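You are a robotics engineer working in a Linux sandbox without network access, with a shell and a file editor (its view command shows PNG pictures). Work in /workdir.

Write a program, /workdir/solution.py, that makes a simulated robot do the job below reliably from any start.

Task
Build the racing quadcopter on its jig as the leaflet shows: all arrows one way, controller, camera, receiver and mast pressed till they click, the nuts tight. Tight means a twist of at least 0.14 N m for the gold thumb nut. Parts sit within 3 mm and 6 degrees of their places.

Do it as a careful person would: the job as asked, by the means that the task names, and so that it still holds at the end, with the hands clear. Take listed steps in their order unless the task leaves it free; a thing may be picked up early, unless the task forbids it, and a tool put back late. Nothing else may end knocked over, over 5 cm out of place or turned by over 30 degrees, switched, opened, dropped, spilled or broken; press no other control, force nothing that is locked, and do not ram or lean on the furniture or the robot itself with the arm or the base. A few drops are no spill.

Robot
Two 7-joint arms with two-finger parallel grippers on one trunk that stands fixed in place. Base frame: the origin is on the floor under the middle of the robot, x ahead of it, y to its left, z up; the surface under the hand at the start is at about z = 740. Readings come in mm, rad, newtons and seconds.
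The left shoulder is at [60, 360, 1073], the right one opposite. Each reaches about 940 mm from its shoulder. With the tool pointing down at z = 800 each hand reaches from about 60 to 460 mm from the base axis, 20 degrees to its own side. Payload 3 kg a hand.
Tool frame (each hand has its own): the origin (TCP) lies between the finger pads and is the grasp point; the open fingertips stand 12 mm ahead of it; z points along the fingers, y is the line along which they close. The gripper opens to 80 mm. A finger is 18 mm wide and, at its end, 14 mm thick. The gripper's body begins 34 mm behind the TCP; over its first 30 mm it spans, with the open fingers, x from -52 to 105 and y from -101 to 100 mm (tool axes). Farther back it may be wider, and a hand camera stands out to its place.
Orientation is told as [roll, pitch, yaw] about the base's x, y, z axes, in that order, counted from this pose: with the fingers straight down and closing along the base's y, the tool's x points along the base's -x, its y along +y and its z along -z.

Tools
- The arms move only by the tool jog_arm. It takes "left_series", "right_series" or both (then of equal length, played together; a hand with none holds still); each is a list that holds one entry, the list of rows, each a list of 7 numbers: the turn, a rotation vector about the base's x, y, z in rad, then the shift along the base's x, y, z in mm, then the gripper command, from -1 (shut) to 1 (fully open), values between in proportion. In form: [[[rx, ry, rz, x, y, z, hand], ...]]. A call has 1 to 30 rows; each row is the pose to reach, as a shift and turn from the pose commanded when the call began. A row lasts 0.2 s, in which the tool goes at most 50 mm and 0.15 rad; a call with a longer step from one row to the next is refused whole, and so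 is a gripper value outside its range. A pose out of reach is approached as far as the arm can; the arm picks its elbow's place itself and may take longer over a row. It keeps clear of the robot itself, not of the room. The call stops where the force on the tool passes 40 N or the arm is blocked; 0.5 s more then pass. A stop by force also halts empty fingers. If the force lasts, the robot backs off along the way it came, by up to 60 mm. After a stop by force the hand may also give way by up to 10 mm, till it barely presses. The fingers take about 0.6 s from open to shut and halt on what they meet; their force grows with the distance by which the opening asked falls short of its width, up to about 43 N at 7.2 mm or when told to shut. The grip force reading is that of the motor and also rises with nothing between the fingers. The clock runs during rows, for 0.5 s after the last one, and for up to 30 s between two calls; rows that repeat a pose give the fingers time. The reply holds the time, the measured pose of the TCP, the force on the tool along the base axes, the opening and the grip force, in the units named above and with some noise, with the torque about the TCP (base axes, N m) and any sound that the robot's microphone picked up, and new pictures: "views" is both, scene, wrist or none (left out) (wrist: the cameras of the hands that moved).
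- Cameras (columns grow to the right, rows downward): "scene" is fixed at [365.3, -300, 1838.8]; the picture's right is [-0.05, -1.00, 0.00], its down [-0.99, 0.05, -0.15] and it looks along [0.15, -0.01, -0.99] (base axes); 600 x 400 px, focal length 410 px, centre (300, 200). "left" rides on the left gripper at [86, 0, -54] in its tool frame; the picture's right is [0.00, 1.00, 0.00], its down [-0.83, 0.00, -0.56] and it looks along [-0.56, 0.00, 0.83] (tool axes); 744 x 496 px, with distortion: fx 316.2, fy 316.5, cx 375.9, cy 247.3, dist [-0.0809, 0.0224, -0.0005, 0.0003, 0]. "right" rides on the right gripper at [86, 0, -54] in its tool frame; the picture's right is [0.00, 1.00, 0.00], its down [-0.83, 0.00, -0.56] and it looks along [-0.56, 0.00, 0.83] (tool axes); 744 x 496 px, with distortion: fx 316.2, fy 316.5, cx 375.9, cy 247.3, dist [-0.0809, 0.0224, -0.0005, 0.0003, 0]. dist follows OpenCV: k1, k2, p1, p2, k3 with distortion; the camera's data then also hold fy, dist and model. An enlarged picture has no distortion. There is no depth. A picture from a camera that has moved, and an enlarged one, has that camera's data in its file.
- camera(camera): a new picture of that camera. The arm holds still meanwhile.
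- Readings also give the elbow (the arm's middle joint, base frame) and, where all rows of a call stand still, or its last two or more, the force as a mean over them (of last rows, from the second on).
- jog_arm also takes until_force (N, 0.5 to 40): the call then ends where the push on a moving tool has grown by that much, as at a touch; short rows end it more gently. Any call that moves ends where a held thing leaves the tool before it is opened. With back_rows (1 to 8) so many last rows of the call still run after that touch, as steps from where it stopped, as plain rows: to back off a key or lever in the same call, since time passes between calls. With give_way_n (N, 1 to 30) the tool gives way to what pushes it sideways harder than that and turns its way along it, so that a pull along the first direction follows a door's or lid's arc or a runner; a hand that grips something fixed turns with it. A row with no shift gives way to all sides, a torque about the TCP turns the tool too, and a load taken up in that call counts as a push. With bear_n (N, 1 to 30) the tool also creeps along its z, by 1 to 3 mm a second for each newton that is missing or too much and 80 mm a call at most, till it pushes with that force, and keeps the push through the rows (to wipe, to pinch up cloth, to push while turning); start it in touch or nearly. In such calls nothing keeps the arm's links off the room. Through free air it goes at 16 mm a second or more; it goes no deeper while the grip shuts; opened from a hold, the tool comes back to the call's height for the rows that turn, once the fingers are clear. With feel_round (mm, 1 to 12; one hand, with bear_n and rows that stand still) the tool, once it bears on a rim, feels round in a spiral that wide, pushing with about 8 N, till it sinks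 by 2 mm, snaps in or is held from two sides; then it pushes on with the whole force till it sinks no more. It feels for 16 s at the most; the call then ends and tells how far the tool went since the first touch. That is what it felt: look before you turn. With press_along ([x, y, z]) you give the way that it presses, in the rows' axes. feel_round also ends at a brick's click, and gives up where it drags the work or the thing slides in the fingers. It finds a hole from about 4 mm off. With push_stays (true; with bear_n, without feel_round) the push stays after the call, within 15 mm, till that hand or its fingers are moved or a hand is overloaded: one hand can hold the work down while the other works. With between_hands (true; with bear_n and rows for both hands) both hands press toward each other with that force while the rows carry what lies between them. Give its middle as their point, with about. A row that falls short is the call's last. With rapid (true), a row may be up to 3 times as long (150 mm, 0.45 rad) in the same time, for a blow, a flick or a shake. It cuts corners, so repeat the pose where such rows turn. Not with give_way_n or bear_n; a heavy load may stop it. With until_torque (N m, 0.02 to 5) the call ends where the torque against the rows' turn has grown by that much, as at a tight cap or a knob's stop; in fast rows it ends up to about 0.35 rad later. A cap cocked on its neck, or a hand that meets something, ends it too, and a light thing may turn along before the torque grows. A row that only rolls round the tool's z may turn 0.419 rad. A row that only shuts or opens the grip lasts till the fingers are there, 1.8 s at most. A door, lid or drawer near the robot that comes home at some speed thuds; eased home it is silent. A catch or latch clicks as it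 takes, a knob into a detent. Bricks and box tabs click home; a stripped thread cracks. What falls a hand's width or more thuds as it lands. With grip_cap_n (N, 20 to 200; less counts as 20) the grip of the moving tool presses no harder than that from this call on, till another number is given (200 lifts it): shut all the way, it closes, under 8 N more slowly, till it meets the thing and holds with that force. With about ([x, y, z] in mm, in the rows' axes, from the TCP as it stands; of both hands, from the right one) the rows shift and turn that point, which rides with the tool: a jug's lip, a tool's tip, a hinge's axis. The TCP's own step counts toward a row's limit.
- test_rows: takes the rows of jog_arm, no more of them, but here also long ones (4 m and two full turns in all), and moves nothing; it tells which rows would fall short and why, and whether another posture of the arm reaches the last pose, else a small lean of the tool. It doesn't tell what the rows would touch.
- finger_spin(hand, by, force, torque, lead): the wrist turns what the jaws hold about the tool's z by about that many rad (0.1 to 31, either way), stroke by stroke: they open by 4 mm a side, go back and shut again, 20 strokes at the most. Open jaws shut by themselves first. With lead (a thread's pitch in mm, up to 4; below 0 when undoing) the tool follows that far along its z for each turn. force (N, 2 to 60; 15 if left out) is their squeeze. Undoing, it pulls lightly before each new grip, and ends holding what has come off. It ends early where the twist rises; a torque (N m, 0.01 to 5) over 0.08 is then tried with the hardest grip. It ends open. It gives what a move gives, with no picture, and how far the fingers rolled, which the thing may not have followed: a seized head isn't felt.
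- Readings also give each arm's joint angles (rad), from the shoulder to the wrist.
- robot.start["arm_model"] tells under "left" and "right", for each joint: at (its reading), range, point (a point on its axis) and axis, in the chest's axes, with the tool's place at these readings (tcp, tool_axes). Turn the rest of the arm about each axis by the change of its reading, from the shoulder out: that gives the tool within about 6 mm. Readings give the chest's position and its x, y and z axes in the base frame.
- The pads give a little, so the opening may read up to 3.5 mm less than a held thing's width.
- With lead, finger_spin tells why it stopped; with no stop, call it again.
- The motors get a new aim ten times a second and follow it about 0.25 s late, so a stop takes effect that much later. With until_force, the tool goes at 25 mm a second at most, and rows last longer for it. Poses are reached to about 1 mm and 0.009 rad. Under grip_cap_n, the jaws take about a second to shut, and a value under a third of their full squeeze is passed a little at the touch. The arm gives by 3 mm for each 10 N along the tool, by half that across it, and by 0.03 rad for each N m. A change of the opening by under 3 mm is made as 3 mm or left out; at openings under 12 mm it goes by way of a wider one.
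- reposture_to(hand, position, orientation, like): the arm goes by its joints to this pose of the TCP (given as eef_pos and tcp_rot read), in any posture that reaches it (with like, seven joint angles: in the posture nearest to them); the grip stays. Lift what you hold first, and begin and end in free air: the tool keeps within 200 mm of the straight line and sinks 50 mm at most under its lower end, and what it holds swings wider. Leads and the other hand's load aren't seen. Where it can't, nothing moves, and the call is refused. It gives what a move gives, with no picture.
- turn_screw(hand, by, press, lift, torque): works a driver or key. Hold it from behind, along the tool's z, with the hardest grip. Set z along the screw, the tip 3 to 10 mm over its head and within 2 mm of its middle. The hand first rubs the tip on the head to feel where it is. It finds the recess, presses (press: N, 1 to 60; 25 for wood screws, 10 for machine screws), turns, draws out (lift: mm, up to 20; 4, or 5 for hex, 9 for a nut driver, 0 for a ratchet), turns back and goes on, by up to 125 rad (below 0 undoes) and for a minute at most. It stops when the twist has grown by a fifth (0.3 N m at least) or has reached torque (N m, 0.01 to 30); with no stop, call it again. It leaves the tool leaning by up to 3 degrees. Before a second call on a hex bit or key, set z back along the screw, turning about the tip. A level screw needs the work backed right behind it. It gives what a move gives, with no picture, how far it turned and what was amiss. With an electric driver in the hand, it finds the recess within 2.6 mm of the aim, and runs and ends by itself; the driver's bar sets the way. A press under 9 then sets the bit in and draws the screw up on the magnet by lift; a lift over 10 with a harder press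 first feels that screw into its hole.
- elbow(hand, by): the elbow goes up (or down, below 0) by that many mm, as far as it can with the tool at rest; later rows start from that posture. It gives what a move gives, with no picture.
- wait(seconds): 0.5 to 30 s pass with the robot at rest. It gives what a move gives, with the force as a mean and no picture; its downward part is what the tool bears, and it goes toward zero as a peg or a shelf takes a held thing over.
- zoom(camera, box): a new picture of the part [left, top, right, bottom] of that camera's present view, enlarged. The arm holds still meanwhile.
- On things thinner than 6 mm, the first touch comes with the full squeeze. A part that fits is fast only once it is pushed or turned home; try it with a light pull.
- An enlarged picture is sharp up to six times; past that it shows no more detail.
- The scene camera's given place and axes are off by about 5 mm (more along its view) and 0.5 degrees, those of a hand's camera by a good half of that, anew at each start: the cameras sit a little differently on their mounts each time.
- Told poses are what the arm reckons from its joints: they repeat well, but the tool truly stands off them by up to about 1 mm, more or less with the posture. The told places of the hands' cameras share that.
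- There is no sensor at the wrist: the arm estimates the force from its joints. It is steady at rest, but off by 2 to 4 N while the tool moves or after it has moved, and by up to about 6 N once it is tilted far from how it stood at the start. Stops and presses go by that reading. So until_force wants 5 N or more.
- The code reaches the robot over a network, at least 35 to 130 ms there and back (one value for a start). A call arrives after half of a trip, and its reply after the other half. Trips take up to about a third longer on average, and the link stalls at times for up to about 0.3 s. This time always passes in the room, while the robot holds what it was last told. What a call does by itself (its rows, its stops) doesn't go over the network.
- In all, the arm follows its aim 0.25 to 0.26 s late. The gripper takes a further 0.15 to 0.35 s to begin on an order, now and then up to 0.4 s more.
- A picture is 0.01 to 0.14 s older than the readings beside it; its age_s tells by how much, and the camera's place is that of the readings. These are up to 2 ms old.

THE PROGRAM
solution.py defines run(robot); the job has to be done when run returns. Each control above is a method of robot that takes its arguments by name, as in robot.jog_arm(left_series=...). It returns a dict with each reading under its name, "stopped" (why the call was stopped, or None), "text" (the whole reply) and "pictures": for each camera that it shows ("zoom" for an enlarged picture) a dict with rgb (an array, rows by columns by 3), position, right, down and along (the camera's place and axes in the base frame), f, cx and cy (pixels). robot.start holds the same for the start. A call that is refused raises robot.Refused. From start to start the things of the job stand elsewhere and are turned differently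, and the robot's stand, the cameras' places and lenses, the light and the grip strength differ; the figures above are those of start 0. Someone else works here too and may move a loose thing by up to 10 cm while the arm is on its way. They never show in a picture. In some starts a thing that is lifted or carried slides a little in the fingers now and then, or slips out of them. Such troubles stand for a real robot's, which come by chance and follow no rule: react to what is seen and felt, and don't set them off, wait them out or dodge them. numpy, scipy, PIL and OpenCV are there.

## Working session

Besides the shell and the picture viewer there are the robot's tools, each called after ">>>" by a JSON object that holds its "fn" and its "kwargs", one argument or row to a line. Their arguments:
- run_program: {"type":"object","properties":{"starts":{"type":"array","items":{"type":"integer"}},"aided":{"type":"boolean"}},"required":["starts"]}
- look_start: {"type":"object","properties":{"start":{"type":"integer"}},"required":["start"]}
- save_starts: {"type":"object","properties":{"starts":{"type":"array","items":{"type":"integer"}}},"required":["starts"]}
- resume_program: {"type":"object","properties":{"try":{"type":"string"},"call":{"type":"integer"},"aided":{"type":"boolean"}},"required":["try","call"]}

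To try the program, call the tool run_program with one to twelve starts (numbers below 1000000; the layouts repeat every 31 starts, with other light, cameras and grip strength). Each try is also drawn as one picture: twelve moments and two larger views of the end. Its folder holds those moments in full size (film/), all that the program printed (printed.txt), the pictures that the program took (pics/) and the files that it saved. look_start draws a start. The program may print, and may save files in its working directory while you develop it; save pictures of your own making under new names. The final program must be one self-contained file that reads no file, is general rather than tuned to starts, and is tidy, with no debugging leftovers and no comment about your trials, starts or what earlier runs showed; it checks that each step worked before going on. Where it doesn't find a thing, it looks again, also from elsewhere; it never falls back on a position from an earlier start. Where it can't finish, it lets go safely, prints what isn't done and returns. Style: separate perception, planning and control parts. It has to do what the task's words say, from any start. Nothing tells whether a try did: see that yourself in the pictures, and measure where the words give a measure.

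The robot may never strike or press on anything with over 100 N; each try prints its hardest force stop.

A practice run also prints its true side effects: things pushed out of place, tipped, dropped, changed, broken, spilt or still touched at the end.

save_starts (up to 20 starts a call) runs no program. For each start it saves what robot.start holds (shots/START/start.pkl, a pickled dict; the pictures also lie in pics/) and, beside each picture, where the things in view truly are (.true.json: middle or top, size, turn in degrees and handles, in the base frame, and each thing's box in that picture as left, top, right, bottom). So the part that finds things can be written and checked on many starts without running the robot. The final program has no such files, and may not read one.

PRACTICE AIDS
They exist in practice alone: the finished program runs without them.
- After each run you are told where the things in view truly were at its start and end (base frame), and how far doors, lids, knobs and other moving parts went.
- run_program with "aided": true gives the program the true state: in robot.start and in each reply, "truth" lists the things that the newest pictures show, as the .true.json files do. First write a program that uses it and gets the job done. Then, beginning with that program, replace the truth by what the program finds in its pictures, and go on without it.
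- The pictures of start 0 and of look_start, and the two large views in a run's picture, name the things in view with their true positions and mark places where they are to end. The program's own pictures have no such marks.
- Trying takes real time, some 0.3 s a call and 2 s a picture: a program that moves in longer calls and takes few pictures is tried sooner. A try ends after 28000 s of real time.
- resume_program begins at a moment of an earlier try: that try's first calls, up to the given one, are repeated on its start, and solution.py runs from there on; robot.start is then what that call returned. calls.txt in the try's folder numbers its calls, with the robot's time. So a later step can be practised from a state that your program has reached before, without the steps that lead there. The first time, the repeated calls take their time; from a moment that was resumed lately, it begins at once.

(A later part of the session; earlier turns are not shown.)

```bash
cd /workdir; cat src/e_detect.py
```

```text
# =====================================================================================
# Perception, part 2: finding things by their colours and edges
# =====================================================================================

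HUES = {"red": (-20, 10, 0.45, 2), "orange": (11, 28, 0.36, 2), "wood": (27, 43, 0.26, 0.6),
        "yellow": (32, 62, 0.58, 2), "green": (105, 170, 0.3, 2), "blue": (200, 245, 0.4, 2),
        "purple": (250, 325, 0.2, 2)}  # the range of hue and of saturation, where the table counts as neutral
COLOURS = list(HUES) + ["black", "white", "grey"]
BOXES = ("camera", "receiver")
QUARTER_TURNS = [turn(z=k * np.pi / 2) for k in (1, 2, 3)]
FLIPS = {kind: [shift(z=height) @ turn(x=np.pi)] for kind, height in (("camera", 24), ("receiver", 16), ("nut", 12))}
TWINS = {  # the turns, in a thing's own frame, after which its outline is much the same
    "jig": [turn(z=np.pi)], "camera": FLIPS["camera"],
    **dict.fromkeys(("bottom plate", "deck plate", "top plate"), [shift(5) @ turn(z=np.pi)]),
    **dict.fromkeys(("power board", "controller", "receiver"), QUARTER_TURNS)}
USUAL_RESTS = {"camera": 3, "standoff": 2}  # in how many of their rests these often lie; other parts stand upright
Guess = namedtuple("Guess", "score pose view pattern")
Found = namedtuple("Found", "kind pose score")


def ramp(values, low, high):
    return np.clip((values - low) / (high - low), 0, 1)


def table_colour(pictures):
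    """The colour that the table has for one camera: the commonest of the pale, even ones."""
    pixels = np.vstack([cv2.resize(rgb, None, fx=0.125, fy=0.125, interpolation=cv2.INTER_AREA)[:42].reshape(-1, 3)
                        for rgb in pictures]).astype(float) + 1
    tints = np.log(pixels[:, [0, 2]] / pixels[:, [1]])
    pale = (norm(tints) < 0.4) & (pixels[:, 1] > 0.5 * np.median(pixels[:, 1]))
    pixels, tints = pixels[pale], tints[pale]
    trials = tints[::max(1, len(tints) // 200)]
    support = (norm(tints[None] - trials[:, None]) < 0.03).sum(1) * np.exp(3 * (trials[:, 1] - trials[:, 0]))
    return np.median(pixels[norm(tints - trials[support.argmax()]) < 0.04], axis=0)


def colour_maps(view):
    """For each of the colours, how well each pixel agrees with it, from 0 to 255."""
    if "colours" not in view.cache:
        balanced = cv2.GaussianBlur(view.rgb.astype(np.float32), (0, 0), 0.6) / view.neutral.astype(np.float32)
        hue, saturation, value = cv2.split(cv2.cvtColor(balanced, cv2.COLOR_RGB2HSV))
        hue = np.where(hue > 335, hue - 360, hue)
        small, pale = (cv2.resize(layer, None, fx=0.125, fy=0.125, interpolation=cv2.INTER_AREA)
                       for layer in (value, saturation))
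        light = np.ones_like(small)
        for blur in (9, 5):
            table = ((pale < 0.13) & (small > 0.6 * light) & (small < 1.3 * light)).astype(np.float32)
            total, count = (cv2.GaussianBlur(a, (0, 0), blur) for a in (small * table, table))
            light = (total + 0.05 * light) / (count + 0.05)
        value = value / cv2.resize(light, value.shape[::-1])
        tinted = ramp(value * saturation, 0.08, 0.2)
        saturation = saturation + 0.5 * ramp(value, 1.5, 1.9) * ramp(hue, 40, 45) * ramp(saturation, 0.2, 0.3)  # gleams
        maps = [ramp(hue, low - 3, low + 2) * ramp(hue, high + 3, high - 2)
                * ramp(saturation, least - 0.08, least + 0.06) * ramp(saturation, most + 0.06, most - 0.06) * tinted
                for low, high, least, most in HUES.values()]
        neutral = ramp(saturation, 0.26, 0.16)
        black, white = ramp(value, 0.68, 0.5) * ramp(value * saturation, 0.42, 0.28), ramp(value, 1.12, 1.35) * neutral
        maps += [black, white, neutral * (1 - black) * (1 - white)]
        view.cache["colours"] = (255 * np.array(maps)).astype(np.uint8)
    return view.cache["colours"]


class Pattern:
    """Points of a thing that lies in one of its rests, with the colours that should and should not show there."""

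    def __init__(self, kind, rest):
        self.kind, self.shape, self.rest = kind, SHAPES[kind], rest
        pitch = max(0.5, self.shape.radius / 150)
        first, top, owner, foot = self.shape.relief(rest, pitch)
        names = np.array([COLOURS.index(colour) if colour else -2 for colour in self.shape.colours] + [-1])
        labels = names[owner].astype(np.int32)
        for colour, mark in self.shape.marks if rest[2, 2] > 0.9 else []:
            corners = np.round(apply(rest, mark)[:, 1::-1] / pitch - first[::-1]).astype(np.int32)
            cv2.fillPoly(labels, [corners], COLOURS.index(colour) if colour else -2)
        random = np.random.default_rng(0)
        areas = {label: (labels == label).sum() * pitch ** 2 for label in np.unique(labels) if label >= 0}
        self.main = max(areas, key=areas.get)
        self.area = areas[self.main]
        groups = []
        for label, area in areas.items():
            depth = distance_transform_edt(labels == label) * pitch
            least = min(max(1.5, pitch), 0.55 * depth.max())
            cells = random.permutation(np.argwhere(depth >= least))[:16]
            if label == self.main:
                inside = distance_transform_edt(owner >= 0) * pitch
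                rim = np.argwhere((depth >= least) & (inside < least + 2.5))
                cells = np.vstack([cells, random.permutation(rim)[:26]])
            high, low = top[tuple(cells.T)], foot[tuple(cells.T)]
            sunk = random.random(len(cells)) * (high - low) * (len(areas) == 1)
            groups.append((np.c_[(cells + first) * pitch, high - sunk], label, True, area ** 0.3))
        if COLOURS[self.main] != "grey":
            padded = np.pad(owner < 0, 16, constant_values=True)
            gap, nearest = distance_transform_edt(padded, return_indices=True)
            cells = random.permutation(np.argwhere(np.abs(gap * pitch - max(4.5, 3 * pitch)) < pitch))[:36]
            beside = tuple(nearest[:, cells[:, 0], cells[:, 1]] - 16)
            groups.append((np.c_[(cells - 16 + first) * pitch, (top[beside] + foot[beside]) / 2], self.main, False,
                           self.area ** 0.3))
        self.points = apply(inverse(rest), np.vstack([group[0] for group in groups]))
        member = np.repeat(np.arange(len(groups)), [len(group[0]) for group in groups])
        self.colours, self.wanted, powers = (np.array([group[k] for group in groups]) for k in (1, 2, 3))
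        self.colours, self.wanted, self.powers = self.colours[member], self.wanted[member], powers / powers.sum()
        self.groups = (member[:, None] == np.arange(len(groups))).astype(np.float32)
        keys = [COLOURS.index(name) for name in ("orange", "black") if "plate" in kind]
        self.keys = {key: areas[key] for key in keys if key in areas} or {self.main: self.area}

    def scores(self, poses, views):
        """How well the colours agree with the pictures, for each of many poses."""
        points = placed(poses, self.points)
        total, count = np.zeros((2,) + points.shape[:2], np.float32)
        for view in views:
            rows, columns, shown = view.cells(points)
            total += colour_maps(view)[self.colours, rows, columns] * shown
            count += shown
        agree = np.where(self.wanted, total / 255, count - total / 255)
        doubt = 0.08 * self.groups.sum(0)
        shares = (agree @ self.groups + 0.3 * doubt) / (count @ self.groups + doubt)
        return np.exp(np.log(0.05 + 0.95 * shares) @ self.powers)

    def guesses(self, view, level, random, within):
        """For each patch of a key colour in the picture, the pose on that level that suits it best."""
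        guesses = []
        for key, area in self.keys.items():
            patches = ((colour_maps(view)[key] > 110) & view.unhidden()).astype(np.uint8)
            count, labels, stats, middles = cv2.connectedComponentsWithStats(patches)
            anchors = apply(self.rest, self.points[(self.colours == key) & self.wanted])
            for index in range(1, count):
                left, top, width, height, size = stats[index]
                place = view.on_level(middles[index], level)[0] if size > 5 else None
                size = size / view.scale(place) ** 2 / area if size > 5 and within(place) else 0
                if not 0.12 < size < 25:
                    continue
                pixels = np.argwhere(labels[top:top + height, left:left + width] == index)[:, ::-1] + [left, top]
                trials = int((120 + 14 * min(self.shape.radius, 130)) * np.clip(size, 0.7, 3))
                anchor = anchors[random.integers(len(anchors), size=trials)]
                spins = Rotation.from_rotvec(random.uniform(-np.pi, np.pi, (trials, 1)) * UP)
                poses = np.tile(np.eye(4), (trials, 1, 1))
                poses[:, :3, :3] = spins.as_matrix()
                poses[:, :3, 3] = view.on_level(pixels[random.integers(len(pixels), size=trials)],
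                                                level + anchor[:, 2]) - spins.apply(anchor)
                poses = poses @ self.rest
                scores = self.scores(poses, [view])
                for _ in range(1 + (size > 1.5) + (size > 3)):
                    best = scores.argmax()
                    guesses.append(Guess(scores[best], poses[best], view, self))
                    apart = norm((poses - poses[best])[:, :3] @ np.r_[self.shape.middle, 1])
                    scores = scores * (apart > self.shape.radius)
        return guesses


@functools.cache
def patterns(kind):
    return [Pattern(kind, rest) for rest in rests(kind)]


def climb(pattern, pose, views, spreads, random, rounds=6, trials=130):
    """Improves a rough pose by rounds of random steps; spreads holds typical steps. None if the colours are wrong."""
    shape, best = pattern.shape, 0.0
    for number in range(rounds):
        steps = random.standard_normal((trials, len(spreads))) @ spreads
        steps[0] = 0
        poses = stepped(shape, pose, steps)
        scores = pattern.scores(poses, views)
        if number == 2:
            if best < 0.45:
                return None
            edge_scores = edge_scorer(shape, pose, views, 110)
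        if number >= 2:
            scores = scores * (0.25 + edge_scores(poses, 2.5 if number < rounds - 2 else 1.3))
        order = np.argsort(-scores)[:trials // 8]
        pose, best = poses[order[0]], scores[order[0]]
        spreads = np.vstack([(steps[order] - steps[order].mean(0)) / np.sqrt(len(order)) * 0.9, 0.45 * spreads])
    return pose


def judge(pattern, pose, views):
    """From 0 to 1, how well colours and edges together bear out that the thing lies there."""
    edges = edge_scorer(pattern.shape, pose, views, 220)(pose[None], 0.5)[0]
    return float(pattern.scores(pose[None], views)[0] * np.sqrt(edges))


def best_views(shape, pose, views, most=4):
    """The views that show the thing largest."""
    middle = apply(pose, shape.middle)
    points = apply(pose, shape.points[::max(1, len(shape.points) // 30)])
    merits = np.array([view.sees(points).mean() ** 2 * view.scale(middle) / norm(view.eye - middle) for view in views])
    return [views[k] for k in np.argsort(-merits)[:most] if merits[k] > 0.1 * merits.max()]


def arrow_match(shape, pose, views):
    """From 0 to 1, how well the pictures show the thing's arrow near where this pose puts it; None if out of view."""
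    mark = shape.marks[0][1]
    middle, length = (mark.min(0) + mark.max(0)) / 2, np.ptp(mark[:, 0])
    points = middle + grid((0.7 * length, length / 12), (0.5 * length, length / 12), 0, 0, 0, 0)[:, :3]
    inside = np.array([cv2.pointPolygonTest(mark[:, :2].astype(np.float32), point[:2], False) > 0 for point in points])
    points = apply(pose, points + grid((4, 1), (1, 1), 0, 0, 0, 0)[:, None, :3])
    expected, matches = unit(inside - inside.mean()), []
    for view in views:
        rows, columns, shown = view.cells(points)
        tones = view.tones(0.8)[rows, columns]
        if shown.mean() > 0.9:
            tones = (tones - tones[shown].mean(0)) * shown[..., None]
            matches.append(norm(expected @ tones) / (norm(tones.reshape(len(tones), -1)) + 0.2))
    return np.mean(matches, axis=0).max() if matches else None


def right_way_round(pattern, pose, views, spreads, reaches):
    """Of this pose and those that the thing's outline can hardly tell from it, the right one."""
    shape = pattern.shape
    twins = [pose @ twin for twin in TWINS.get(pattern.kind, [])]
    if twins and shape.marks and shape.marks[0][0] and pose[2, 2] > 0.5:
        best = int(np.argmax([arrow_match(shape, pose, views) or 0.7]
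                             + [arrow_match(shape, twin, views) or 0.35 for twin in twins]))
        return refine(shape, twins[best - 1], views, spreads, (3,) + reaches, 200).pose if best else pose
    twins = [refine(shape, twin, views, spreads, reaches, 200).pose for twin in twins if abs(twin - pose)[2, 2] < 0.5]
    return max([pose] + twins, key=lambda candidate: judge(pattern, candidate, views)) if twins else pose


def pin_down(pattern, pose, source, views, random, tilts):
    """From a guess in one view to the best fit in all of them.

    There is one attempt for each of the tilts, which tells how far the thing may lean; with 0 it keeps its height too.
    """
    shape, best = pattern.shape, Found(pattern.kind, pose, 0.0)
    views, ray = best_views(shape, pose, views), source.eye - apply(pose, shape.middle)
    wide, reaches = 1.5 + shape.radius / 25, (2.5, 1.5, 1)
    for tilt in tilts:
        if not views or (best.score > 0.7 and shape.radius < 50):
            break
        spreads = np.diag([wide, wide, 0, tilt, tilt, 0.04 + 2.5 / shape.radius])
        spreads[2, :3] = bool(tilt) * 7 * ray / ray[2]
        rough = climb(pattern, moved(pose, 0.8 * spreads[2]), views, spreads, random, rounds=9 if tilt else 6)
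        if rough is None:
            continue
        bounds = [2, 2, 2, tilt, tilt, 0.1] if tilt else [2, 2, 0.3, 0.002, 0.002, 0.1]
        fit = right_way_round(pattern, refine(shape, rough, views, bounds, reaches, 200).pose, views, bounds, reaches)
        score = judge(pattern, fit, views)
        if score > best.score + 0.015 and lowest(shape, fit) > lowest(shape, pose) - 5 - 2 * tilt * shape.radius:
            best = Found(pattern.kind, fit, score)
    return best


def overlap(kind, pose, other_kind, other_pose):
    """Whether two things in these poses would take up much of the same room."""
    pair = sorted([(SHAPES[kind], pose), (SHAPES[other_kind], other_pose)], key=lambda entry: entry[0].radius)
    (small, small_pose), (large, large_pose) = pair
    if norm(apply(small_pose, small.middle) - apply(large_pose, large.middle)) > small.radius + large.radius:
        return False
    if kind == other_kind and norm((apply(pose, small.middle) - apply(other_pose, small.middle))[:2]) < 8:
        return True
    back = inverse(large_pose) @ small_pose
    apart = norm(apply(back, small.middle) - large.middle)
    if other_kind in KIT and small.radius > 0.7 * large.radius and apart < min(small.radius * 0.6, 16):
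        return True
    gaps = large.gaps(apply(back, small.points[::max(1, len(small.points) // 60)]))
    near = np.mean(gaps < (2 if kind in KIT and other_kind in KIT else -1.5))
    return near > (0.3 if small.radius > 0.6 * large.radius else 0.6)


def distinct(entries, known):
    """The best of the finds that clash neither with each other nor with a known thing, best first."""
    chosen = []
    for entry in sorted(entries, key=lambda entry: -entry.score):
        if not any(overlap(entry.kind, entry.pose, other.kind, other.pose) for other in chosen + known):
            chosen.append(entry)
    return chosen


def floating(world, kind, poses):
    """For each pose, whether the part would hang in the air."""
    return world.rise(placed(poses, part_points(kind)[::3]), WIDE, world.things) < -8


def lifted(world, guess, views):
    """A guess from one view, moved along the line of sight to the height at which all the views agree best."""
    shape, ray = guess.pattern.shape, guess.view.eye - apply(guess.pose, guess.pattern.shape.middle)
    heights = world.level - lowest(shape, guess.pose) + np.arange(0, 80, 3)
    poses = stepped(shape, guess.pose, np.outer(heights, np.r_[ray / ray[2], 0, 0, 0]))
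    scores = guess.pattern.scores(poses, views) * ~floating(world, guess.pattern.kind, poses)
    return guess._replace(score=scores.max(), pose=poses[scores.argmax()])


def first_guesses(world, lying, views, tumbled):
    """Rough poses in which the colours suggest one of these patterns, best first."""
    regions = [(world.level, world.in_work_area)]
    regions += [(world.level + 45, lambda place: norm((place - world.jig.middle)[:2]) < 150)] * tumbled
    guesses = [guess for pattern, view, (level, within) in itertools.product(lying, views, regions)
               for guess in pattern.guesses(view, level, world.random, within) if guess.score > 0.4]
    guesses = [lifted(world, guess, views) if tumbled else guess for guess in guesses]
    return sorted(guesses, key=lambda guess: -guess.score)


def find(world, lying, views, tumbled):
    """Finds of one kind's patterns that are none of the known things. A tumbled part may lie aslant and high up."""
    kind = lying[0].kind
    shape, count, found, tried = SHAPES[kind], world.missing(kind), [], []
    tilts = (0, 0.12 if shape.radius > 50 else 0.03) + (0.3,) * tumbled
    for score, pose, view, pattern in first_guesses(world, lying, views, tumbled):
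        middle = apply(pose, shape.middle)
        repeats = sum(other is pattern and norm(middle - place) < 8 + shape.radius / 3 for other, place in tried)
        sure = [entry for entry in found if entry.score > 0.6]
        if len(tried) > (2 if tumbled else 8) + 6 * count or (len(sure) >= count and score < 0.7):
            break
        if (repeats >= 1 + (not any(overlap(kind, pose, kind, entry.pose) for entry in sure))
                or not world.in_work_area(middle)
                or any(overlap(kind, pose, thing.kind, thing.pose) for thing in world.mistakable(kind))):
            continue
        tried.append((pattern, middle))
        entry = pin_down(pattern, pose, view, views, world.random, tilts)
        middle = apply(entry.pose, shape.middle)
        fixtures = [thing for thing in world.things if thing.kind not in KIT]
        sunk = world.heights(middle[None], 0, fixtures)[0] - lowest(shape, entry.pose)
        if 3 < sunk < 25 and shape.radius < 45 and not tumbled:
            ray = view.eye - middle
            entry = pin_down(pattern, shift(*ray * sunk / ray[2]) @ entry.pose, view, views, world.random, tilts)
        elif not tumbled and floating(world, kind, entry.pose[None])[0]:
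            entry = max(pin_down(pattern, pose, view, views, world.random, [0]),
                        entry._replace(score=entry.score - 0.1), key=lambda option: option.score)
        unusual = patterns(kind).index(pattern) >= USUAL_RESTS.get(kind, 1)
        if lowest(shape, entry.pose) > world.level - 5 and not (tumbled and floating(world, kind, entry.pose[None])[0]):
            found.append(entry._replace(score=entry.score - 0.08 * unusual))
    return found


def find_wooden(kind, views, level, centre, known=()):
    """A wooden fixture within some 500 mm of the centre: its outline is laid over a plan of where wood shows."""
    shape, pattern, pitch = SHAPES[kind], patterns(kind)[0], 4.0
    places = np.stack(np.mgrid[-450:450:pitch, -600:600:pitch], -1) + centre[:2]
    total, count = np.zeros((2,) + places.shape[:2], np.float32)
    for view in views:
        rows, columns, shown = view.cells(np.dstack([places, np.full(places.shape[:2], level + 6)]))
        total += shown * colour_maps(view)[pattern.main, rows, columns] / 255
        count += shown
    plan = (2 * total - count) / np.maximum(count, 1)
    for thing in known:
        plan[thing.heights(places, 0) > 0] = -0.5
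    half = int(shape.radius / pitch) + 5
    first, _, owner, _ = shape.relief(shift(half * pitch, half * pitch), pitch)
    wood, body = np.zeros((2, 2 * half + 1, 2 * half + 1), np.float32)
    for layer, cells in ((wood, np.array(shape.colours + [None])[owner] == "wood"), (body, owner >= 0)):
        layer[tuple((np.argwhere(cells) + first).T)] = 1
    ring = cv2.dilate(body, np.ones((7, 7), np.uint8)) - wood
    stencil, peaks = 0.6 * wood / wood.sum() - 0.4 * ring / ring.sum(), []
    for yaw in np.arange(0, 180, 2.0):
        turned = cv2.warpAffine(stencil, cv2.getRotationMatrix2D((half, half), yaw, 1), stencil.shape)
        match = cv2.filter2D(plan, -1, turned, borderType=cv2.BORDER_CONSTANT)
        peaks.append((match.max(), *places[np.unravel_index(match.argmax(), match.shape)], yaw * DEG))
    _, x, y, yaw = max(peaks)
    pose, bounds = flat(x, y, level, yaw), [2, 2, 0.3, 0.002, 0.002, 0.02]
    views = best_views(shape, pose, views)
    if not views:
        return Found(kind, pose, 0.0)
    pose = best_step(shape, pose, views, grid((8, 2), (8, 2), 0, 0, 0, (0.05, 0.0125)), 1.5)[0]
    pose = right_way_round(pattern, refine(shape, pose, views, bounds, (3, 2, 1.5), 300).pose, views, bounds, (2, 1.5))
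    return Found(kind, pose, max(peaks)[0])


def slid_home(entry, views, way, extent):
    """A long thing that shows only in part, slid along that way of its own until its ends fit too."""
    pattern = patterns(entry.kind)[0]
    steps = np.outer(np.arange(-extent, extent, 1.5), np.r_[entry.pose[:3, :3] @ way, 0, 0, 0])
    poses = stepped(pattern.shape, entry.pose, steps)
    corners = pattern.shape.solids[0].corners
    side = corners[corners @ way == (corners @ way).max()]
    spots = np.random.default_rng(0).dirichlet(np.ones(len(side)), 40) @ side * [1, 1, 0.4]
    spots = np.vstack([spots, spots - 2 * np.outer(spots @ way, way)])
    outward, scores = np.sign(spots @ way)[:, None] * way * 3.5, np.zeros(len(poses))
    for view in views:
        (rows, columns, shown), (far_rows, far_columns, far_shown) = (
            view.cells(placed(poses, spots + sign * outward)) for sign in (-1, 1))
        colour = colour_maps(view)[pattern.main]
        scores += (shown * far_shown * (colour[rows, columns] / 255 - colour[far_rows, far_columns] / 255)).sum(1)
    scores = np.maximum(scores, 1) * pattern.scores(poses, views) ** 2
    pose = refine(pattern.shape, poses[scores.argmax()], views, [2, 2, 0.3, 0.002, 0.002, 0.02], (3, 2, 1.5), 300).pose
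    return Found(entry.kind, pose, judge(pattern, pose, views))


def find_leaflets(views, jig):
    """The leaflets, which stand behind the jig and face the robot."""
    pattern, random, found = patterns("leaflet")[0], np.random.default_rng(0), []
    behind = flat(*jig[:3, 3] + [220, 200, 0], wrap(2 * yaw_of(jig) + np.pi) / 2)
    poses = stepped(pattern.shape, behind, grid((100, 7), (800, 9), 0, 0, 0, (0.05, 0.05)))
    scores = np.concatenate([pattern.scores(part, views) for part in np.array_split(poses, 20)])
    for _ in range(2):
        best = pin_down(pattern, poses[scores.argmax()], views[0], views, random, [0])
        found.append(max(best, slid_home(best, views, np.array(ACROSS), 260), key=lambda entry: entry.score))
        scores = scores * (np.abs(poses[:, 1, 3] - found[-1].pose[1, 3]) > 420)
    return [entry for entry in found if entry.score > 0.4]


def find_table_edge(views, jig, heading):
    """The long straight edge of the table that lies that way from the jig: (outward direction, distance, score)."""
    best = (None, None, 0.0)
    for angle in heading + np.arange(-0.08, 0.081, 0.008):
        out, along = np.array([np.cos(angle), np.sin(angle), 0]), np.array([-np.sin(angle), np.cos(angle), 0])
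        offsets = np.arange(200, 720, 2.0)
        points = jig[:3, 3] + offsets[:, None, None] * out + np.arange(-500, 500, 20.0)[:, None] * along
        total, count = np.zeros((2, len(offsets)))
        for view in views:
            rows, columns, shown = view.cells(points)
            way = np.gradient(view.project(points[::16]), axis=1).repeat(16, 0)[:len(offsets)]
            direction = np.round(np.arctan2(-way[..., 0], way[..., 1]) * 8 / np.pi).astype(int) % 8
            total += (view.edge_maps(1)[direction, rows, columns] * shown).sum(1) / 255
            count += shown.sum(1)
        scores = total / (count + 12)
        if scores.max() > best[2]:
            nearest = np.argmax(scores > 0.7 * scores.max())  # the edge's underside shows as a second line beyond it
            best = out, offsets[nearest + scores[nearest:nearest + 3].argmax()] + out @ jig[:3, 3], scores.max()
    return best


def foreign_pixels(view, things):
    """Where the picture shows neither bare table nor one of the things."""
    edgy = cv2.dilate(view.edge_maps(1).max(0), np.ones((3, 3), np.uint8)) > 150
    odd = cv2.morphologyEx(((colour_maps(view)[COLOURS.index("grey")] < 128) | edgy).astype(np.uint8),
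                           cv2.MORPH_CLOSE, np.ones((7, 7), np.uint8))
    known = cv2.dilate(view.covered([(thing.shape, thing.pose) for thing in things]), np.ones((17, 17), np.uint8))
    return (odd > 0) & (known == 0)


def clutter_heights(views, things, places, level):
    """How high above the table something unknown may reach over each place; not a number where no view shows it."""
    foreign = [foreign_pixels(view, things) for view in views]
    heights, standing = np.zeros(len(places)), np.ones(len(places), bool)
    for low, high in itertools.pairwise((0, 10, 20, 35, 50, 70, 100)):
        seen, free = np.zeros((2, len(places)), bool)
        for view, pixels in zip(views, foreign):
            rows, columns, shown = view.cells(at_height(places, level + low))
            seen |= shown
            free |= shown & ~pixels[rows, columns]
        heights[~seen & (low == 0)] = np.nan
        standing &= seen & ~free
        heights[standing] = high
    return heights
```

```bash
cd /workdir; cat src/i_grasp.py src/j_tactics.py
```

```text
# =====================================================================================
# Planning, part 3: grasps, ways to let go, and strokes that draw a far part nearer
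# =====================================================================================

Grasp = namedtuple("Grasp", "pose opening pinch firm roomy cost")
Release = namedtuple("Release", "turns cost pose rest")
Stroke = namedtuple("Stroke", "start pull cost")
LEANS = np.array([0, 15, -15, 28, -26, -34, 40, 49, 55]) * DEG  # about the closing line; above zero the camera goes up
LEAN_AT_RELEASE = {"standoff": 9 * DEG, "mast": 9 * DEG, "nut": 15 * DEG, "camera": 20 * DEG, "receiver": 20 * DEG,
                   "controller": 30 * DEG, "power board": 30 * DEG}
HOES = ("orange arm", "white arm")
STROKE_TURNS, STROKE_SLOPES = range(-45, 46, 5), np.array([38, 32, 26, 21, 17]) * DEG
EASY_STRETCH = 688.0


def strain(stretch):
    return max(0.0, stretch - EASY_STRETCH) / 10


def tool_frame(across, ahead):
    pose = np.eye(4)
    ahead = unit(ahead - (ahead @ across) * across)
    pose[:3, :3] = np.c_[cross(across, ahead), across, ahead]
    return pose


def pinch_poses(pose, pinch):
    """Each way to set the fingers at this pinch of a part: the tool's pose, its lean, whether it is square on, and
    the slope of the line between the two faces."""
    point, upright = apply(pose, pinch.point), pose[2, 2] > 0.85
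    lines = np.outer((1, -1), unit(np.array(pinch.axis, float))) if pinch.axis else at_height(circle(0, 0, 1, 24), 0)
    for across in lines @ pose[:3, :3].T:
        if abs(across[2]) > (0.45 if pinch.axis or upright else 0.14):
            continue
        if upright:
            yield shift(*point) @ tool_frame(across, -pose[:3, 2]) @ shift(z=pinch.sink - 12), 0.0, True, across[2]
        for closing in [unit(across * [1, 1, 0])] * int(abs(across[2]) < 0.27) + [across] * int(abs(across[2]) > 0.14):
            for lean in LEANS[int(pose[2, 2] > 0.9995):]:
                inset = shift(4.5 * np.clip(lean / 0.5, -1, 1), 0, pinch.sink * (1 - 0.3 * abs(lean)) - 12)
                yield shift(*point) @ tool_frame(closing, -UP) @ turn(y=lean) @ inset, lean, False, across[2]


def skew_pinches(thing):
    """Pinches along level lines: across a motor arm's bar, or any way through a small part that isn't round from above.

    A finger is kept from between the receiver's antennas, where it would stick.
    """
    if "plate" in thing.kind or thing.kind in ROUND and abs(thing.pose[2, 2]) > 0.7:
        return []
    middles = [np.r_[thing.shape.solids[0].middle[:2], thing.shape.middle[2]]]
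    lines, pinches = at_height(circle(0, 0, 1, 24)[:12], 0), []
    if thing.kind in HOES:
        middles, lines = np.array([(x, 0, 4) for x in (47, 40, 54)]), [unit(cross(UP, thing.pose[:3, 0]))]
    for middle, line in itertools.product(middles, lines):
        along, aside = np.array([line, cross(UP, line)]) @ thing.pose[:3, :3]
        points = part_points(thing.kind) - middle
        extent = points[np.abs(points @ aside) < 11] @ along
        point = middle + along * (extent.max() + extent.min()) / 2
        if thing.kind != "receiver" or abs(along[0]) < 0.6:
            pinches.append(Pinch(tuple(point), tuple(along), np.ptp(extent), 5, 0.8, 2.5, True))
    return pinches


def grasps(world, thing, things, pinches):
    """The grasps at these pinches of a part at which the hand touches none of these things, cheapest first."""
    found, spare = [], 0 if "plate" in thing.kind else 1
    for pinch in pinches:
        options = list(pinch_poses(thing.pose, pinch))
        if not options:
            continue
        poses = np.array([option[0] for option in options])
        slants = np.array([option[3] for option in options]) - poses[:, 2, 1]
        limit = (apply(thing.pose, pinch.point)[2] - placed(poses, PAD[PAD[:, 1] == 0])[..., 2].min(1)
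                 - np.abs(slants) * pinch.width / 2 - pinch.least + 1e-6)
        misses = world.misses_at(thing, pinch)
        shut = np.maximum(finger_rise(world, poses, pinch.width, things) + spare,
                          palm_rise(world, poses, things + [thing]))
        todo = np.flatnonzero(shut < limit)
        for play, price in ((13, 0.0), (7.5, 0.5)):
            opening = min(pinch.width + play, FULLY_OPEN)
            if not len(todo):
                break
            rise = np.maximum(shut[todo], finger_rise(world, poses[todo], opening, things + [thing]) + spare).clip(0)
            fits = rise < limit[todo]
            chosen, rise, todo = todo[fits], rise[fits], todo[~fits]
            if not len(chosen):
                continue
            final = poses[chosen].copy()
            final[:, 2, 3] += rise
            palm = placed(final, PALM_POINTS[::3])
            roomy = palm_rise(world, final, things, ROOMY) < 0
            price = price + 0.5 * (finger_rise(world, final, opening, things, WIDE) > 1) + 0.5 * ~roomy
            price = price + 1.5 * ((world.clutter_at(palm) > palm[..., 2]).sum(1) > 2)
            for pose, index, room, extra in zip(final, chosen, roomy, price + rise / 8 + 1.5 * misses):
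                _, lean, square, _ = options[index]
                firm = square and pinch.cost < 1 and misses < 2
                found.append(Grasp(pose, opening, pinch, firm, room, pinch.cost + abs(lean) * 1.5 + extra))
    return sorted(found, key=lambda grasp: grasp.cost)


def load_of(thing, tool, pinch):
    """The load as the fingers leave it when they shut at that pinch: square between their pads."""
    hold = inverse(tool) @ thing.pose
    point = apply(hold, pinch.point)
    if pinch.axis:
        line = hold[:3, :3] @ unit(np.array(pinch.axis, float))
        spin = cross(line * np.sign(line[1]), ACROSS) * ([0, 0, 1] if "plate" in thing.kind else 1)
    else:
        spin = cross(hold[:3, 2], hold[:3, 2] * [1, 0, 1])
    hold = shift(*point * [1, 0, 1]) @ turn(*spin) @ shift(*-point) @ hold
    if thing.kind == "standoff" and hold[2, 2] > 0:  # its two ends are alike
        hold = hold @ shift(z=30) @ turn(x=np.pi)
    return Load(thing, hold, pinch)


def seat_options(world, seat, load):
    """The ways to bring a part to its seat, as (cost, tool pose, opening at which to let go), cheapest first."""
    spins = np.linspace(0, 2 * np.pi, 24, endpoint=False) if seat.kind in ROUND else [0]
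    poses = np.array([world.jig.pose @ seat.pose @ turn(z=spin) @ inverse(load.hold) for spin in spins])
    things, width = world.fixed() + world.to_come(seat), load.pinch.width
    shut, options = hand_rise(world, poses, width, things), {}
    for play, price in ((5, 1.0), (8, 0.4), (13, 0.0)):
        opening = min(width + play, FULLY_OPEN)
        rise = np.maximum(shut, finger_rise(world, poses, opening, things))
        price = price + 0.5 * (finger_rise(world, poses, opening, things, WIDE) > 0.5)
        options.update({k: (price[k], poses[k], opening) for k in np.flatnonzero(rise < 0.6)})
    return sorted(options.values(), key=lambda option: option[0])


@functools.cache
def turns_to_upright(kind):
    """For each rest of a part, how many times it has to be set down anew until it stands upright."""
    ups = [rest[2, :3] for rest in rests(kind)]
    lines = [unit(np.array(pinch.axis or ALONG, float)) for pinch in PINCHES[kind]]
    counts = [0] + [4] * (len(ups) - 1)
    for _, (a, b) in itertools.product(range(3), itertools.permutations(range(len(ups)), 2)):
        if ups[a] @ ups[b] > -0.3 and any(abs(line @ ups[a]) < 0.3 and abs(line @ ups[b]) < 0.3 for line in lines):
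            counts[a] = min(counts[a], counts[b] + 1)
    return counts


def opening_for(load):
    return min(load.pinch.width + 9, FULLY_OPEN)


def releases(level, load):
    """The ways to set the load down at the origin of a bare table, best first.

    A skew load keeps its side down, or else is put down as aslant as it lay, to settle by itself.
    """
    kind, found, lay = load.thing.kind, [], rest_of(load.thing.kind, load.thing.pose)
    attitudes = [(number, rest, 0) for number, rest in enumerate(rests(kind)) if number == lay or not load.pinch.skew]
    attitudes += [(lay, grounded(load.thing.shape, load.thing.pose), 3)] * load.pinch.skew
    hand = np.vstack([finger_points(opening_for(load))[::2], PALM_POINTS[::3]])
    margins = np.where(hand[:, 2] < -33, 3.0, 0.2)
    for number, rest, price in attitudes:
        if kind in ROUND and number:
            down = inverse(load.hold)[:2, 2]
            rest = rest @ turn(z=np.arctan2(-rest[2, 1], -rest[2, 0]) - np.arctan2(down[1], down[0]))
        tool = rest @ inverse(load.hold)
        if abs(tool[2, 1]) > 0.45:
            continue
        for lean in np.arange(0, LEAN_AT_RELEASE.get(kind, 6 * DEG) + 1e-6, 3 * DEG):
            pose = turn(*tool[:3, 1] * lean * np.sign(cross(tool[:3, 2], -UP) @ tool[:3, 1])) @ rest
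            pose = raised(pose, -lowest(load.thing.shape, pose))
            drop = max(0.0, (margins - apply(pose @ inverse(load.hold), hand)[:, 2]).max())
            if drop < (2.5 if load.thing.shape.radius < 50 else 7) and (pose @ inverse(load.hold))[2, 2] < -0.35:
                found.append(Release(turns_to_upright(kind)[number], price + 4 * lean + drop / 3,
                                     raised(pose, level + drop), laid_flat(kind, rest, level, 1e4 * UP)))
                break
    return sorted(found, key=lambda release: release[:2])


def free_spots(world, thing, shoulders, avoid):
    """Places on the bare table, within easy reach from these shoulders, that have room for a part; best first."""
    jig, pitch = world.jig.middle, 5.0
    places = np.stack(np.mgrid[jig[0] - 340:jig[0] + 150:pitch, jig[1] - 420:jig[1] + 520:pitch], -1)
    taken = world.heights(places, WIDE, world.others(thing)) > world.level + 1
    taken |= world.clutter_at(places) > world.level + 1
    taken |= (np.abs(places - jig[:2]) < np.abs(world.jig.high - jig)[:2] + 15).all(-1)
    room = distance_transform_edt(np.pad(~taken, 1))[1:-1, 1:-1] * pitch
    reach = np.array([norm(places - shoulder[:2]) for shoulder in shoulders])
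    cost = (-np.minimum(room - 0.8 * thing.shape.radius, 40) / 12
            + np.maximum(reach.max(0) - 660, 0) / 30 + np.maximum(420 - reach.min(0), 0) / 30
            + norm(places - thing.middle[:2]) / 600 + norm(places - jig[:2]) / 400)
    for out, distance in world.walls:
        cost += np.maximum(130 - distance + places @ out[:2], 0) / 30
    for other in avoid:
        cost += np.maximum(150 + thing.shape.radius / 2 - norm(places - other.middle[:2]), 0) / 15
    cost[(room < min(thing.shape.radius, 34) + 4) | (reach.max(0) > 780)] = np.inf
    spots = []
    while len(spots) < 16 and np.isfinite(cost.min()):
        spots.append(places[np.unravel_index(cost.argmin(), cost.shape)])
        cost[norm(places - spots[-1]) < 35] = np.inf
    return spots


def is_hoe(load):
    """Whether a motor arm is held by its motor so that its bar slopes away from the hand."""
    bar = -load.hold[:3, 0]
    return load.thing.kind in HOES and bar[2] > 0.4 and abs(bar[1]) < 0.55 and inverse(load.hold)[0, 3] > 80


@functools.cache
def hoe_loads():
    """The best ways of holding a motor arm to draw things with."""
    hoe = Thing(HOES[0], np.eye(4), 0.0)
    poses = [pose for pose, lean, _, _ in pinch_poses(hoe.pose, MOTOR_PINCH) if round(lean / DEG) in (-34, 49, 55)]
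    return list(filter(is_hoe, (load_of(hoe, pose, MOTOR_PINCH) for pose in poses)))


def hoe_poses(target, bearing):
    """Poses of a motor arm whose end dips behind a part, for a pull about that way: (cost, pose, turn from there)."""
    points, tip = apply(target.pose, part_points(target.kind)), SHAPES[HOES[0]].corners[:, 0].min()
    aims = [apply(target.pose, pinch.point) for pinch in PINCHES[target.kind] if pinch.cost < 1]
    offsets = (0, 9, -9) if 25 < target.shape.radius < 50 else (0,)
    for aim, aside, offset in itertools.product(aims[:3 if target.shape.radius > 50 else 1], STROKE_TURNS, offsets):
        frame = flat(*aim[:2], target.low[2], bearing + aside * DEG) @ shift(y=offset)
        band = apply(inverse(frame), points)
        band = band[np.abs(band[:, 1]) < 9]
        top = band[:, 2].max()
        heights = {max(top - dip, min(2.5, top / 2)) for dip in (4, 9, 50)}
        for slope, height in itertools.product(STROKE_SLOPES, heights):
            behind = (band[:, 0] - np.maximum(band[:, 2] + 2 - height, 0) / np.tan(slope)).min() - 2.5
            cost = abs(aside) / 40 + abs(offset) / 18 - 3 * slope + 8 / max(top - height, 3)
            yield cost, frame @ shift(behind, 0, height) @ turn(y=-slope) @ shift(-tip), aside


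def strokes(world, load, target, arm, things):
    """The ways to lower the bar's end behind a far part and to draw that toward the arm's shoulder, cheapest first."""
    bearing, points = np.arctan2(*(arm.shoulder - target.middle)[1::-1]), apply(target.pose, part_points(target.kind))
    bar, distances, pulls, options = apply(load.hold, part_points(load.thing.kind)), np.arange(8, 121, 8), {}, []
    for aside in STROKE_TURNS:
        way = turn(z=bearing + aside * DEG)[:3, 0]
        track = points[:, :2] + distances[:, None, None] * way[:2]
        free = world.heights(track, WIDE, things).max(1) < target.low[2] + 2
        pulls[aside] = way * (distances[np.cumprod(free) > 0].max(initial=6) - 6)
    for cost, pose, aside in hoe_poses(target, bearing):
        start = pose @ inverse(load.hold)
        stretch = arm.stretch(start)
        for veer in {0, np.clip(aside, -20, 20)} if stretch < WRIST_REACH else ():
            pull = pulls[aside - veer]
            if norm(pull) > 35:
                options.append(Stroke(start, pull, cost + strain(stretch) + abs(veer) / 30 - norm(pull) / 40))

    def clear(tools):
        return ((hand_rise(world, tools, load.pinch.width, things, WIDE) < -2)
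                & (world.rise(placed(tools, bar), WIDE, things) < -1))

    options.sort(key=lambda stroke: stroke.cost)
    for batch in (options[first:first + 40] for first in range(0, len(options), 40)):
        for start, pull, cost in itertools.compress(batch, clear(np.array([stroke.start for stroke in batch]))):
            pull = pull * np.cumprod(clear(np.array([shift(*pull * k / 11) @ start for k in range(1, 12)]))).sum() / 11
            if norm(pull) > 35 and hand_rise(world, start[None], load.pinch.width, [target], WIDE)[0] < -2:
                yield Stroke(start, pull, cost)
# =====================================================================================
# Planning, part 4: what to do next with a part.
# A goal is what the part is wanted for: a seat to fill, or a far part to draw nearer with it.
# =====================================================================================

Move = namedtuple("Move", "side grasp direct")  # direct: in this grasp the part can serve its goal at once


def turn_between(start, end):
    return norm(step_between(start, end)[3:])


class Tactics:
    def __init__(self, world, planners):
        self.world, self.planners, self.verdicts = world, planners, {}

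    def nearest_side(self, thing):
        return min(self.planners, key=lambda side: norm(thing.middle - self.planners[side].arm.shoulder))

    def side_for(self, goal):
        return self.nearest_side(goal) if isinstance(goal, Thing) else "right"

    def last_seat(self, thing):
        return self.world.open_seats(thing.kind)[-1]

    def strain(self, side, pose):
        return strain(self.planners[side].arm.stretch(pose))

    def easy(self, side, grasp):
        return grasp.roomy and self.strain(side, grasp.pose) == 0

    def can_take(self, side, grasp):
        """Whether the arm gets to the grasp, to the place above it, and to the place from which it looks at it."""
        planner = self.planners[side]
        if not planner.reaches(grasp.pose):
            return False
        poses = planner.viewpoint(grasp.pose), planner.hover(grasp.pose, FULLY_OPEN, None)
        return poses[0] is not None and planner.reaches(*poses, grasp.pose)

    def all_grasps(self, thing, things):
        """Pairs of side and grasp that are not plainly too far; the skew ones come last."""
        for pinches in (PINCHES[thing.kind], skew_pinches(thing)):
            for grasp, side in itertools.product(grasps(self.world, thing, things, pinches), ("right", "left")):
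                if self.planners[side].arm.stretch(grasp.pose) < WRIST_REACH:
                    yield side, grasp

    def seat_poses(self, seat, load, start):
        """The (tool pose, opening to let go) pairs with which the right hand can seat the load, best first."""
        options = seat_options(self.world, seat, load)
        options.sort(key=lambda option: option[0] + 0.1 * turn_between(start, option[1])
                     + 0.15 * abs(heading_of(option[1])))
        return ((pose, opening) for _, pose, opening in options if self.planners["right"].reaches(pose))

    def strokes(self, target, load, things):
        """The strokes on a far part that the nearer arm can make with this load, best first."""
        planner = self.planners[self.nearest_side(target)]
        for start, pull, cost in itertools.islice(strokes(self.world, load, target, planner.arm, things), 40):
            if planner.reaches(start, raised(start, 40)):
                pulls = (pull, pull * min(1, 45 / norm(pull)))
                yield from itertools.islice(
                    (Stroke(start, pull, cost) for pull in pulls if planner.reaches(start, shift(*pull) @ start)), 1)

    def least_stroke_cost(self, target):
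        """What the best stroke on a far part would cost, however the motor arm had to be held for it."""
        middles = [thing.middle for thing in [target] + self.world.loose() if thing.kind not in HOES]
        case = "stroke", len(self.world.fixed()), *np.round(np.ravel(middles) / 4)
        if case not in self.verdicts:
            things = self.world.others(target, *self.world.loose(*HOES))
            firsts = [next(self.strokes(target, load, things), None) for load in hoe_loads()]
            self.verdicts[case] = min((stroke.cost for stroke in firsts if stroke), default=np.inf)
        return self.verdicts[case]

    def serves(self, thing, grasp, goal):
        load = load_of(thing, grasp.pose, grasp.pinch)
        if isinstance(goal, Thing):
            stroke = is_hoe(load) and next(self.strokes(goal, load, self.world.others(thing, goal)), None)
            return stroke and stroke.cost < self.least_stroke_cost(goal) + 1.5
        return grasp.firm and any(self.seat_poses(goal, load, grasp.pose))

    def first_release(self, thing, grasp):
        load = load_of(thing, grasp.pose, grasp.pinch)
        return next(iter(releases(self.world.level, load)), None)

    def promising(self, thing, goal, things):
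        """Whether a part that lay there could next be used for the goal, or at least be turned toward upright."""
        side, turns = self.side_for(goal), turns_to_upright(thing.kind)[rest_of(thing.kind, thing.pose)]
        for grasp in grasps(self.world, thing, things, PINCHES[thing.kind]):
            if self.easy(side, grasp):
                release = turns and self.first_release(thing, grasp)
                useful = release and release.turns < turns if turns else self.serves(thing, grasp, goal)
                if useful and self.can_take(side, grasp):
                    return True
        return False

    def set_downs(self, side, load, start, goal, avoid=(), picky=True):
        """Tool poses at which to let go of the load, each with the part's pose then; if picky, nearer its goal."""
        world, thing, planner = self.world, load.thing, self.planners[side]
        things = world.others(thing)
        later = things + ([] if isinstance(goal, Thing) else world.to_come(goal))
        spots = free_spots(world, thing, [planner.arm.shoulder, self.planners[self.side_for(goal)].arm.shoulder], avoid)
        for release, spot in itertools.product(releases(world.level, load)[:2], spots):
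            ahead = heading_of(start) - heading_of(release.pose @ inverse(load.hold))
            frames = np.array([flat(*spot, 0, ahead + k * np.pi / 6) for k in sorted(range(-6, 6), key=abs)])
            tools = frames @ release.pose @ inverse(load.hold)
            points = placed(frames @ release.rest, part_points(thing.kind))
            free = world.heights(points[..., :2], ROOMY, things).max(1) < world.level + 1
            free &= (world.clutter_at(points) > world.level + 1).mean(1) < 0.1
            free &= hand_rise(world, tools, opening_for(load), things, WIDE) < 0.6
            usable = ((tool, frame @ release.rest) for frame, tool in zip(frames[free], tools[free])
                      if self.strain(side, tool) == 0 and planner.reaches(tool, raised(tool, 80))
                      and (not picky or self.promising(Thing(thing.kind, frame @ release.rest, 2.0), goal, later)))
            yield from itertools.islice(usable, 2)

    def ways_to_be_rid_of(self, side, load, start, goal, avoid):
        """Set-downs that bring the load nearer to its goal, then any others, and last the place that it came from."""
        for picky in (True, False):
            yield from itertools.islice(self.set_downs(side, load, start, goal, avoid, picky), 4)
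        tool = load.thing.pose @ inverse(load.hold)
        rise = max(0.0, hand_rise(self.world, tool[None], load.pinch.width, self.world.others(load.thing))[0])
        if rise < 6:
            yield raised(tool, rise), load.thing.pose

    def direct_moves(self, thing, goal, start):
        side, options = self.side_for(goal), grasps(self.world, thing, self.world.others(thing), PINCHES[thing.kind])
        for grasp in sorted(options, key=lambda grasp: self.effort(side, grasp, start)):
            if self.strain(side, grasp.pose) < 3 and self.serves(thing, grasp, goal) and self.can_take(side, grasp):
                yield Move(side, grasp, True)

    def effort(self, side, grasp, start):
        return (grasp.cost + 0.25 * turn_between(start, grasp.pose) + 0.1 * abs(heading_of(grasp.pose))
                + self.strain(side, grasp.pose) + (side == "left") * (0.3 + max(0.0, -grasp.pose[1, 3]) / 150))

    def moves(self, thing, goal, at_once, starts):
        """The ways to take a part with the hands that stand at these starts, best first."""
        if at_once and self.side_for(goal) in starts:
            yield from self.direct_moves(thing, goal, starts[self.side_for(goal)])
        ranked = []
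        for side, grasp in self.all_grasps(thing, self.world.others(thing)):
            release = side in starts and self.first_release(thing, grasp)
            if release:
                ranked.append((10 * release.turns + release.cost + self.effort(side, grasp, starts[side]), side, grasp))
        reachable = (entry for entry in sorted(ranked, key=lambda entry: entry[0]) if self.can_take(*entry[1:]))
        for _, side, grasp in itertools.islice(reachable, 12):
            load = load_of(thing, grasp.pose, grasp.pinch)
            if any(self.set_downs(side, load, grasp.pose, goal)):
                yield Move(side, grasp, False)

    def awkward(self, thing):
        """Whether a part would be hard to take, if it stayed where it is until its turn."""
        place = thing.kind, *np.round(thing.middle / 4)
        if place not in self.verdicts:
            later = self.world.fixed() + self.world.to_come(self.last_seat(thing))
            self.verdicts[place] = not any(self.easy(side, grasp) and self.can_take(side, grasp)
                                           for side, grasp in self.all_grasps(thing, later))
        return self.verdicts[place]

    def fewest_in_the_way(self, thing, ways):
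        """The loose parts that block that one of the ways which has the fewest; a way is a test for one part."""
        near = [other for other in self.world.loose() if other is not thing and norm(other.middle - thing.middle) < 330]
        blockers = ([other for other in near if blocks(other)] for blocks in itertools.islice(ways, 25))
        return min(blockers, key=len, default=None)

    def pinch_blockers(self, thing):
        """The loose parts that keep the hands from a part; None if no hand would reach it even without them."""
        return self.fewest_in_the_way(thing, (
            lambda other, grasp=grasp: hand_rise(self.world, grasp.pose[None], grasp.opening, [other])[0] > 0.05
            for side, grasp in self.all_grasps(thing, self.world.fixed()) if self.can_take(side, grasp)))

    def stroke_blockers(self, target):
        """The loose parts that are in the way of drawing a far part nearer; None if it cannot be done anyhow."""
        def blocks(other, stroke, load):
            shares = np.linspace(0, min(1, 70 / norm(stroke.pull)), 8)[:, None, None]
            bar = apply(load.hold, part_points(load.thing.kind))
            hand = np.vstack([bar, finger_points(load.pinch.width), PALM_POINTS])
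            outline = at_height(apply(target.pose, part_points(target.kind))[:, :2], target.low[2] + 4)
            points = np.vstack([outline, apply(stroke.start, hand)]) + shares * stroke.pull
            return (other.heights(points, WIDE + 2) > points[..., 2] - 3).any()

        options = [(stroke, load) for load in hoe_loads()
                   for stroke in itertools.islice(self.strokes(target, load, self.world.fixed()), 3)]
        options.sort(key=lambda option: option[0].cost)
        ways = (functools.partial(blocks, stroke=stroke, load=load) for stroke, load in options)
        return self.fewest_in_the_way(target, ways)
```

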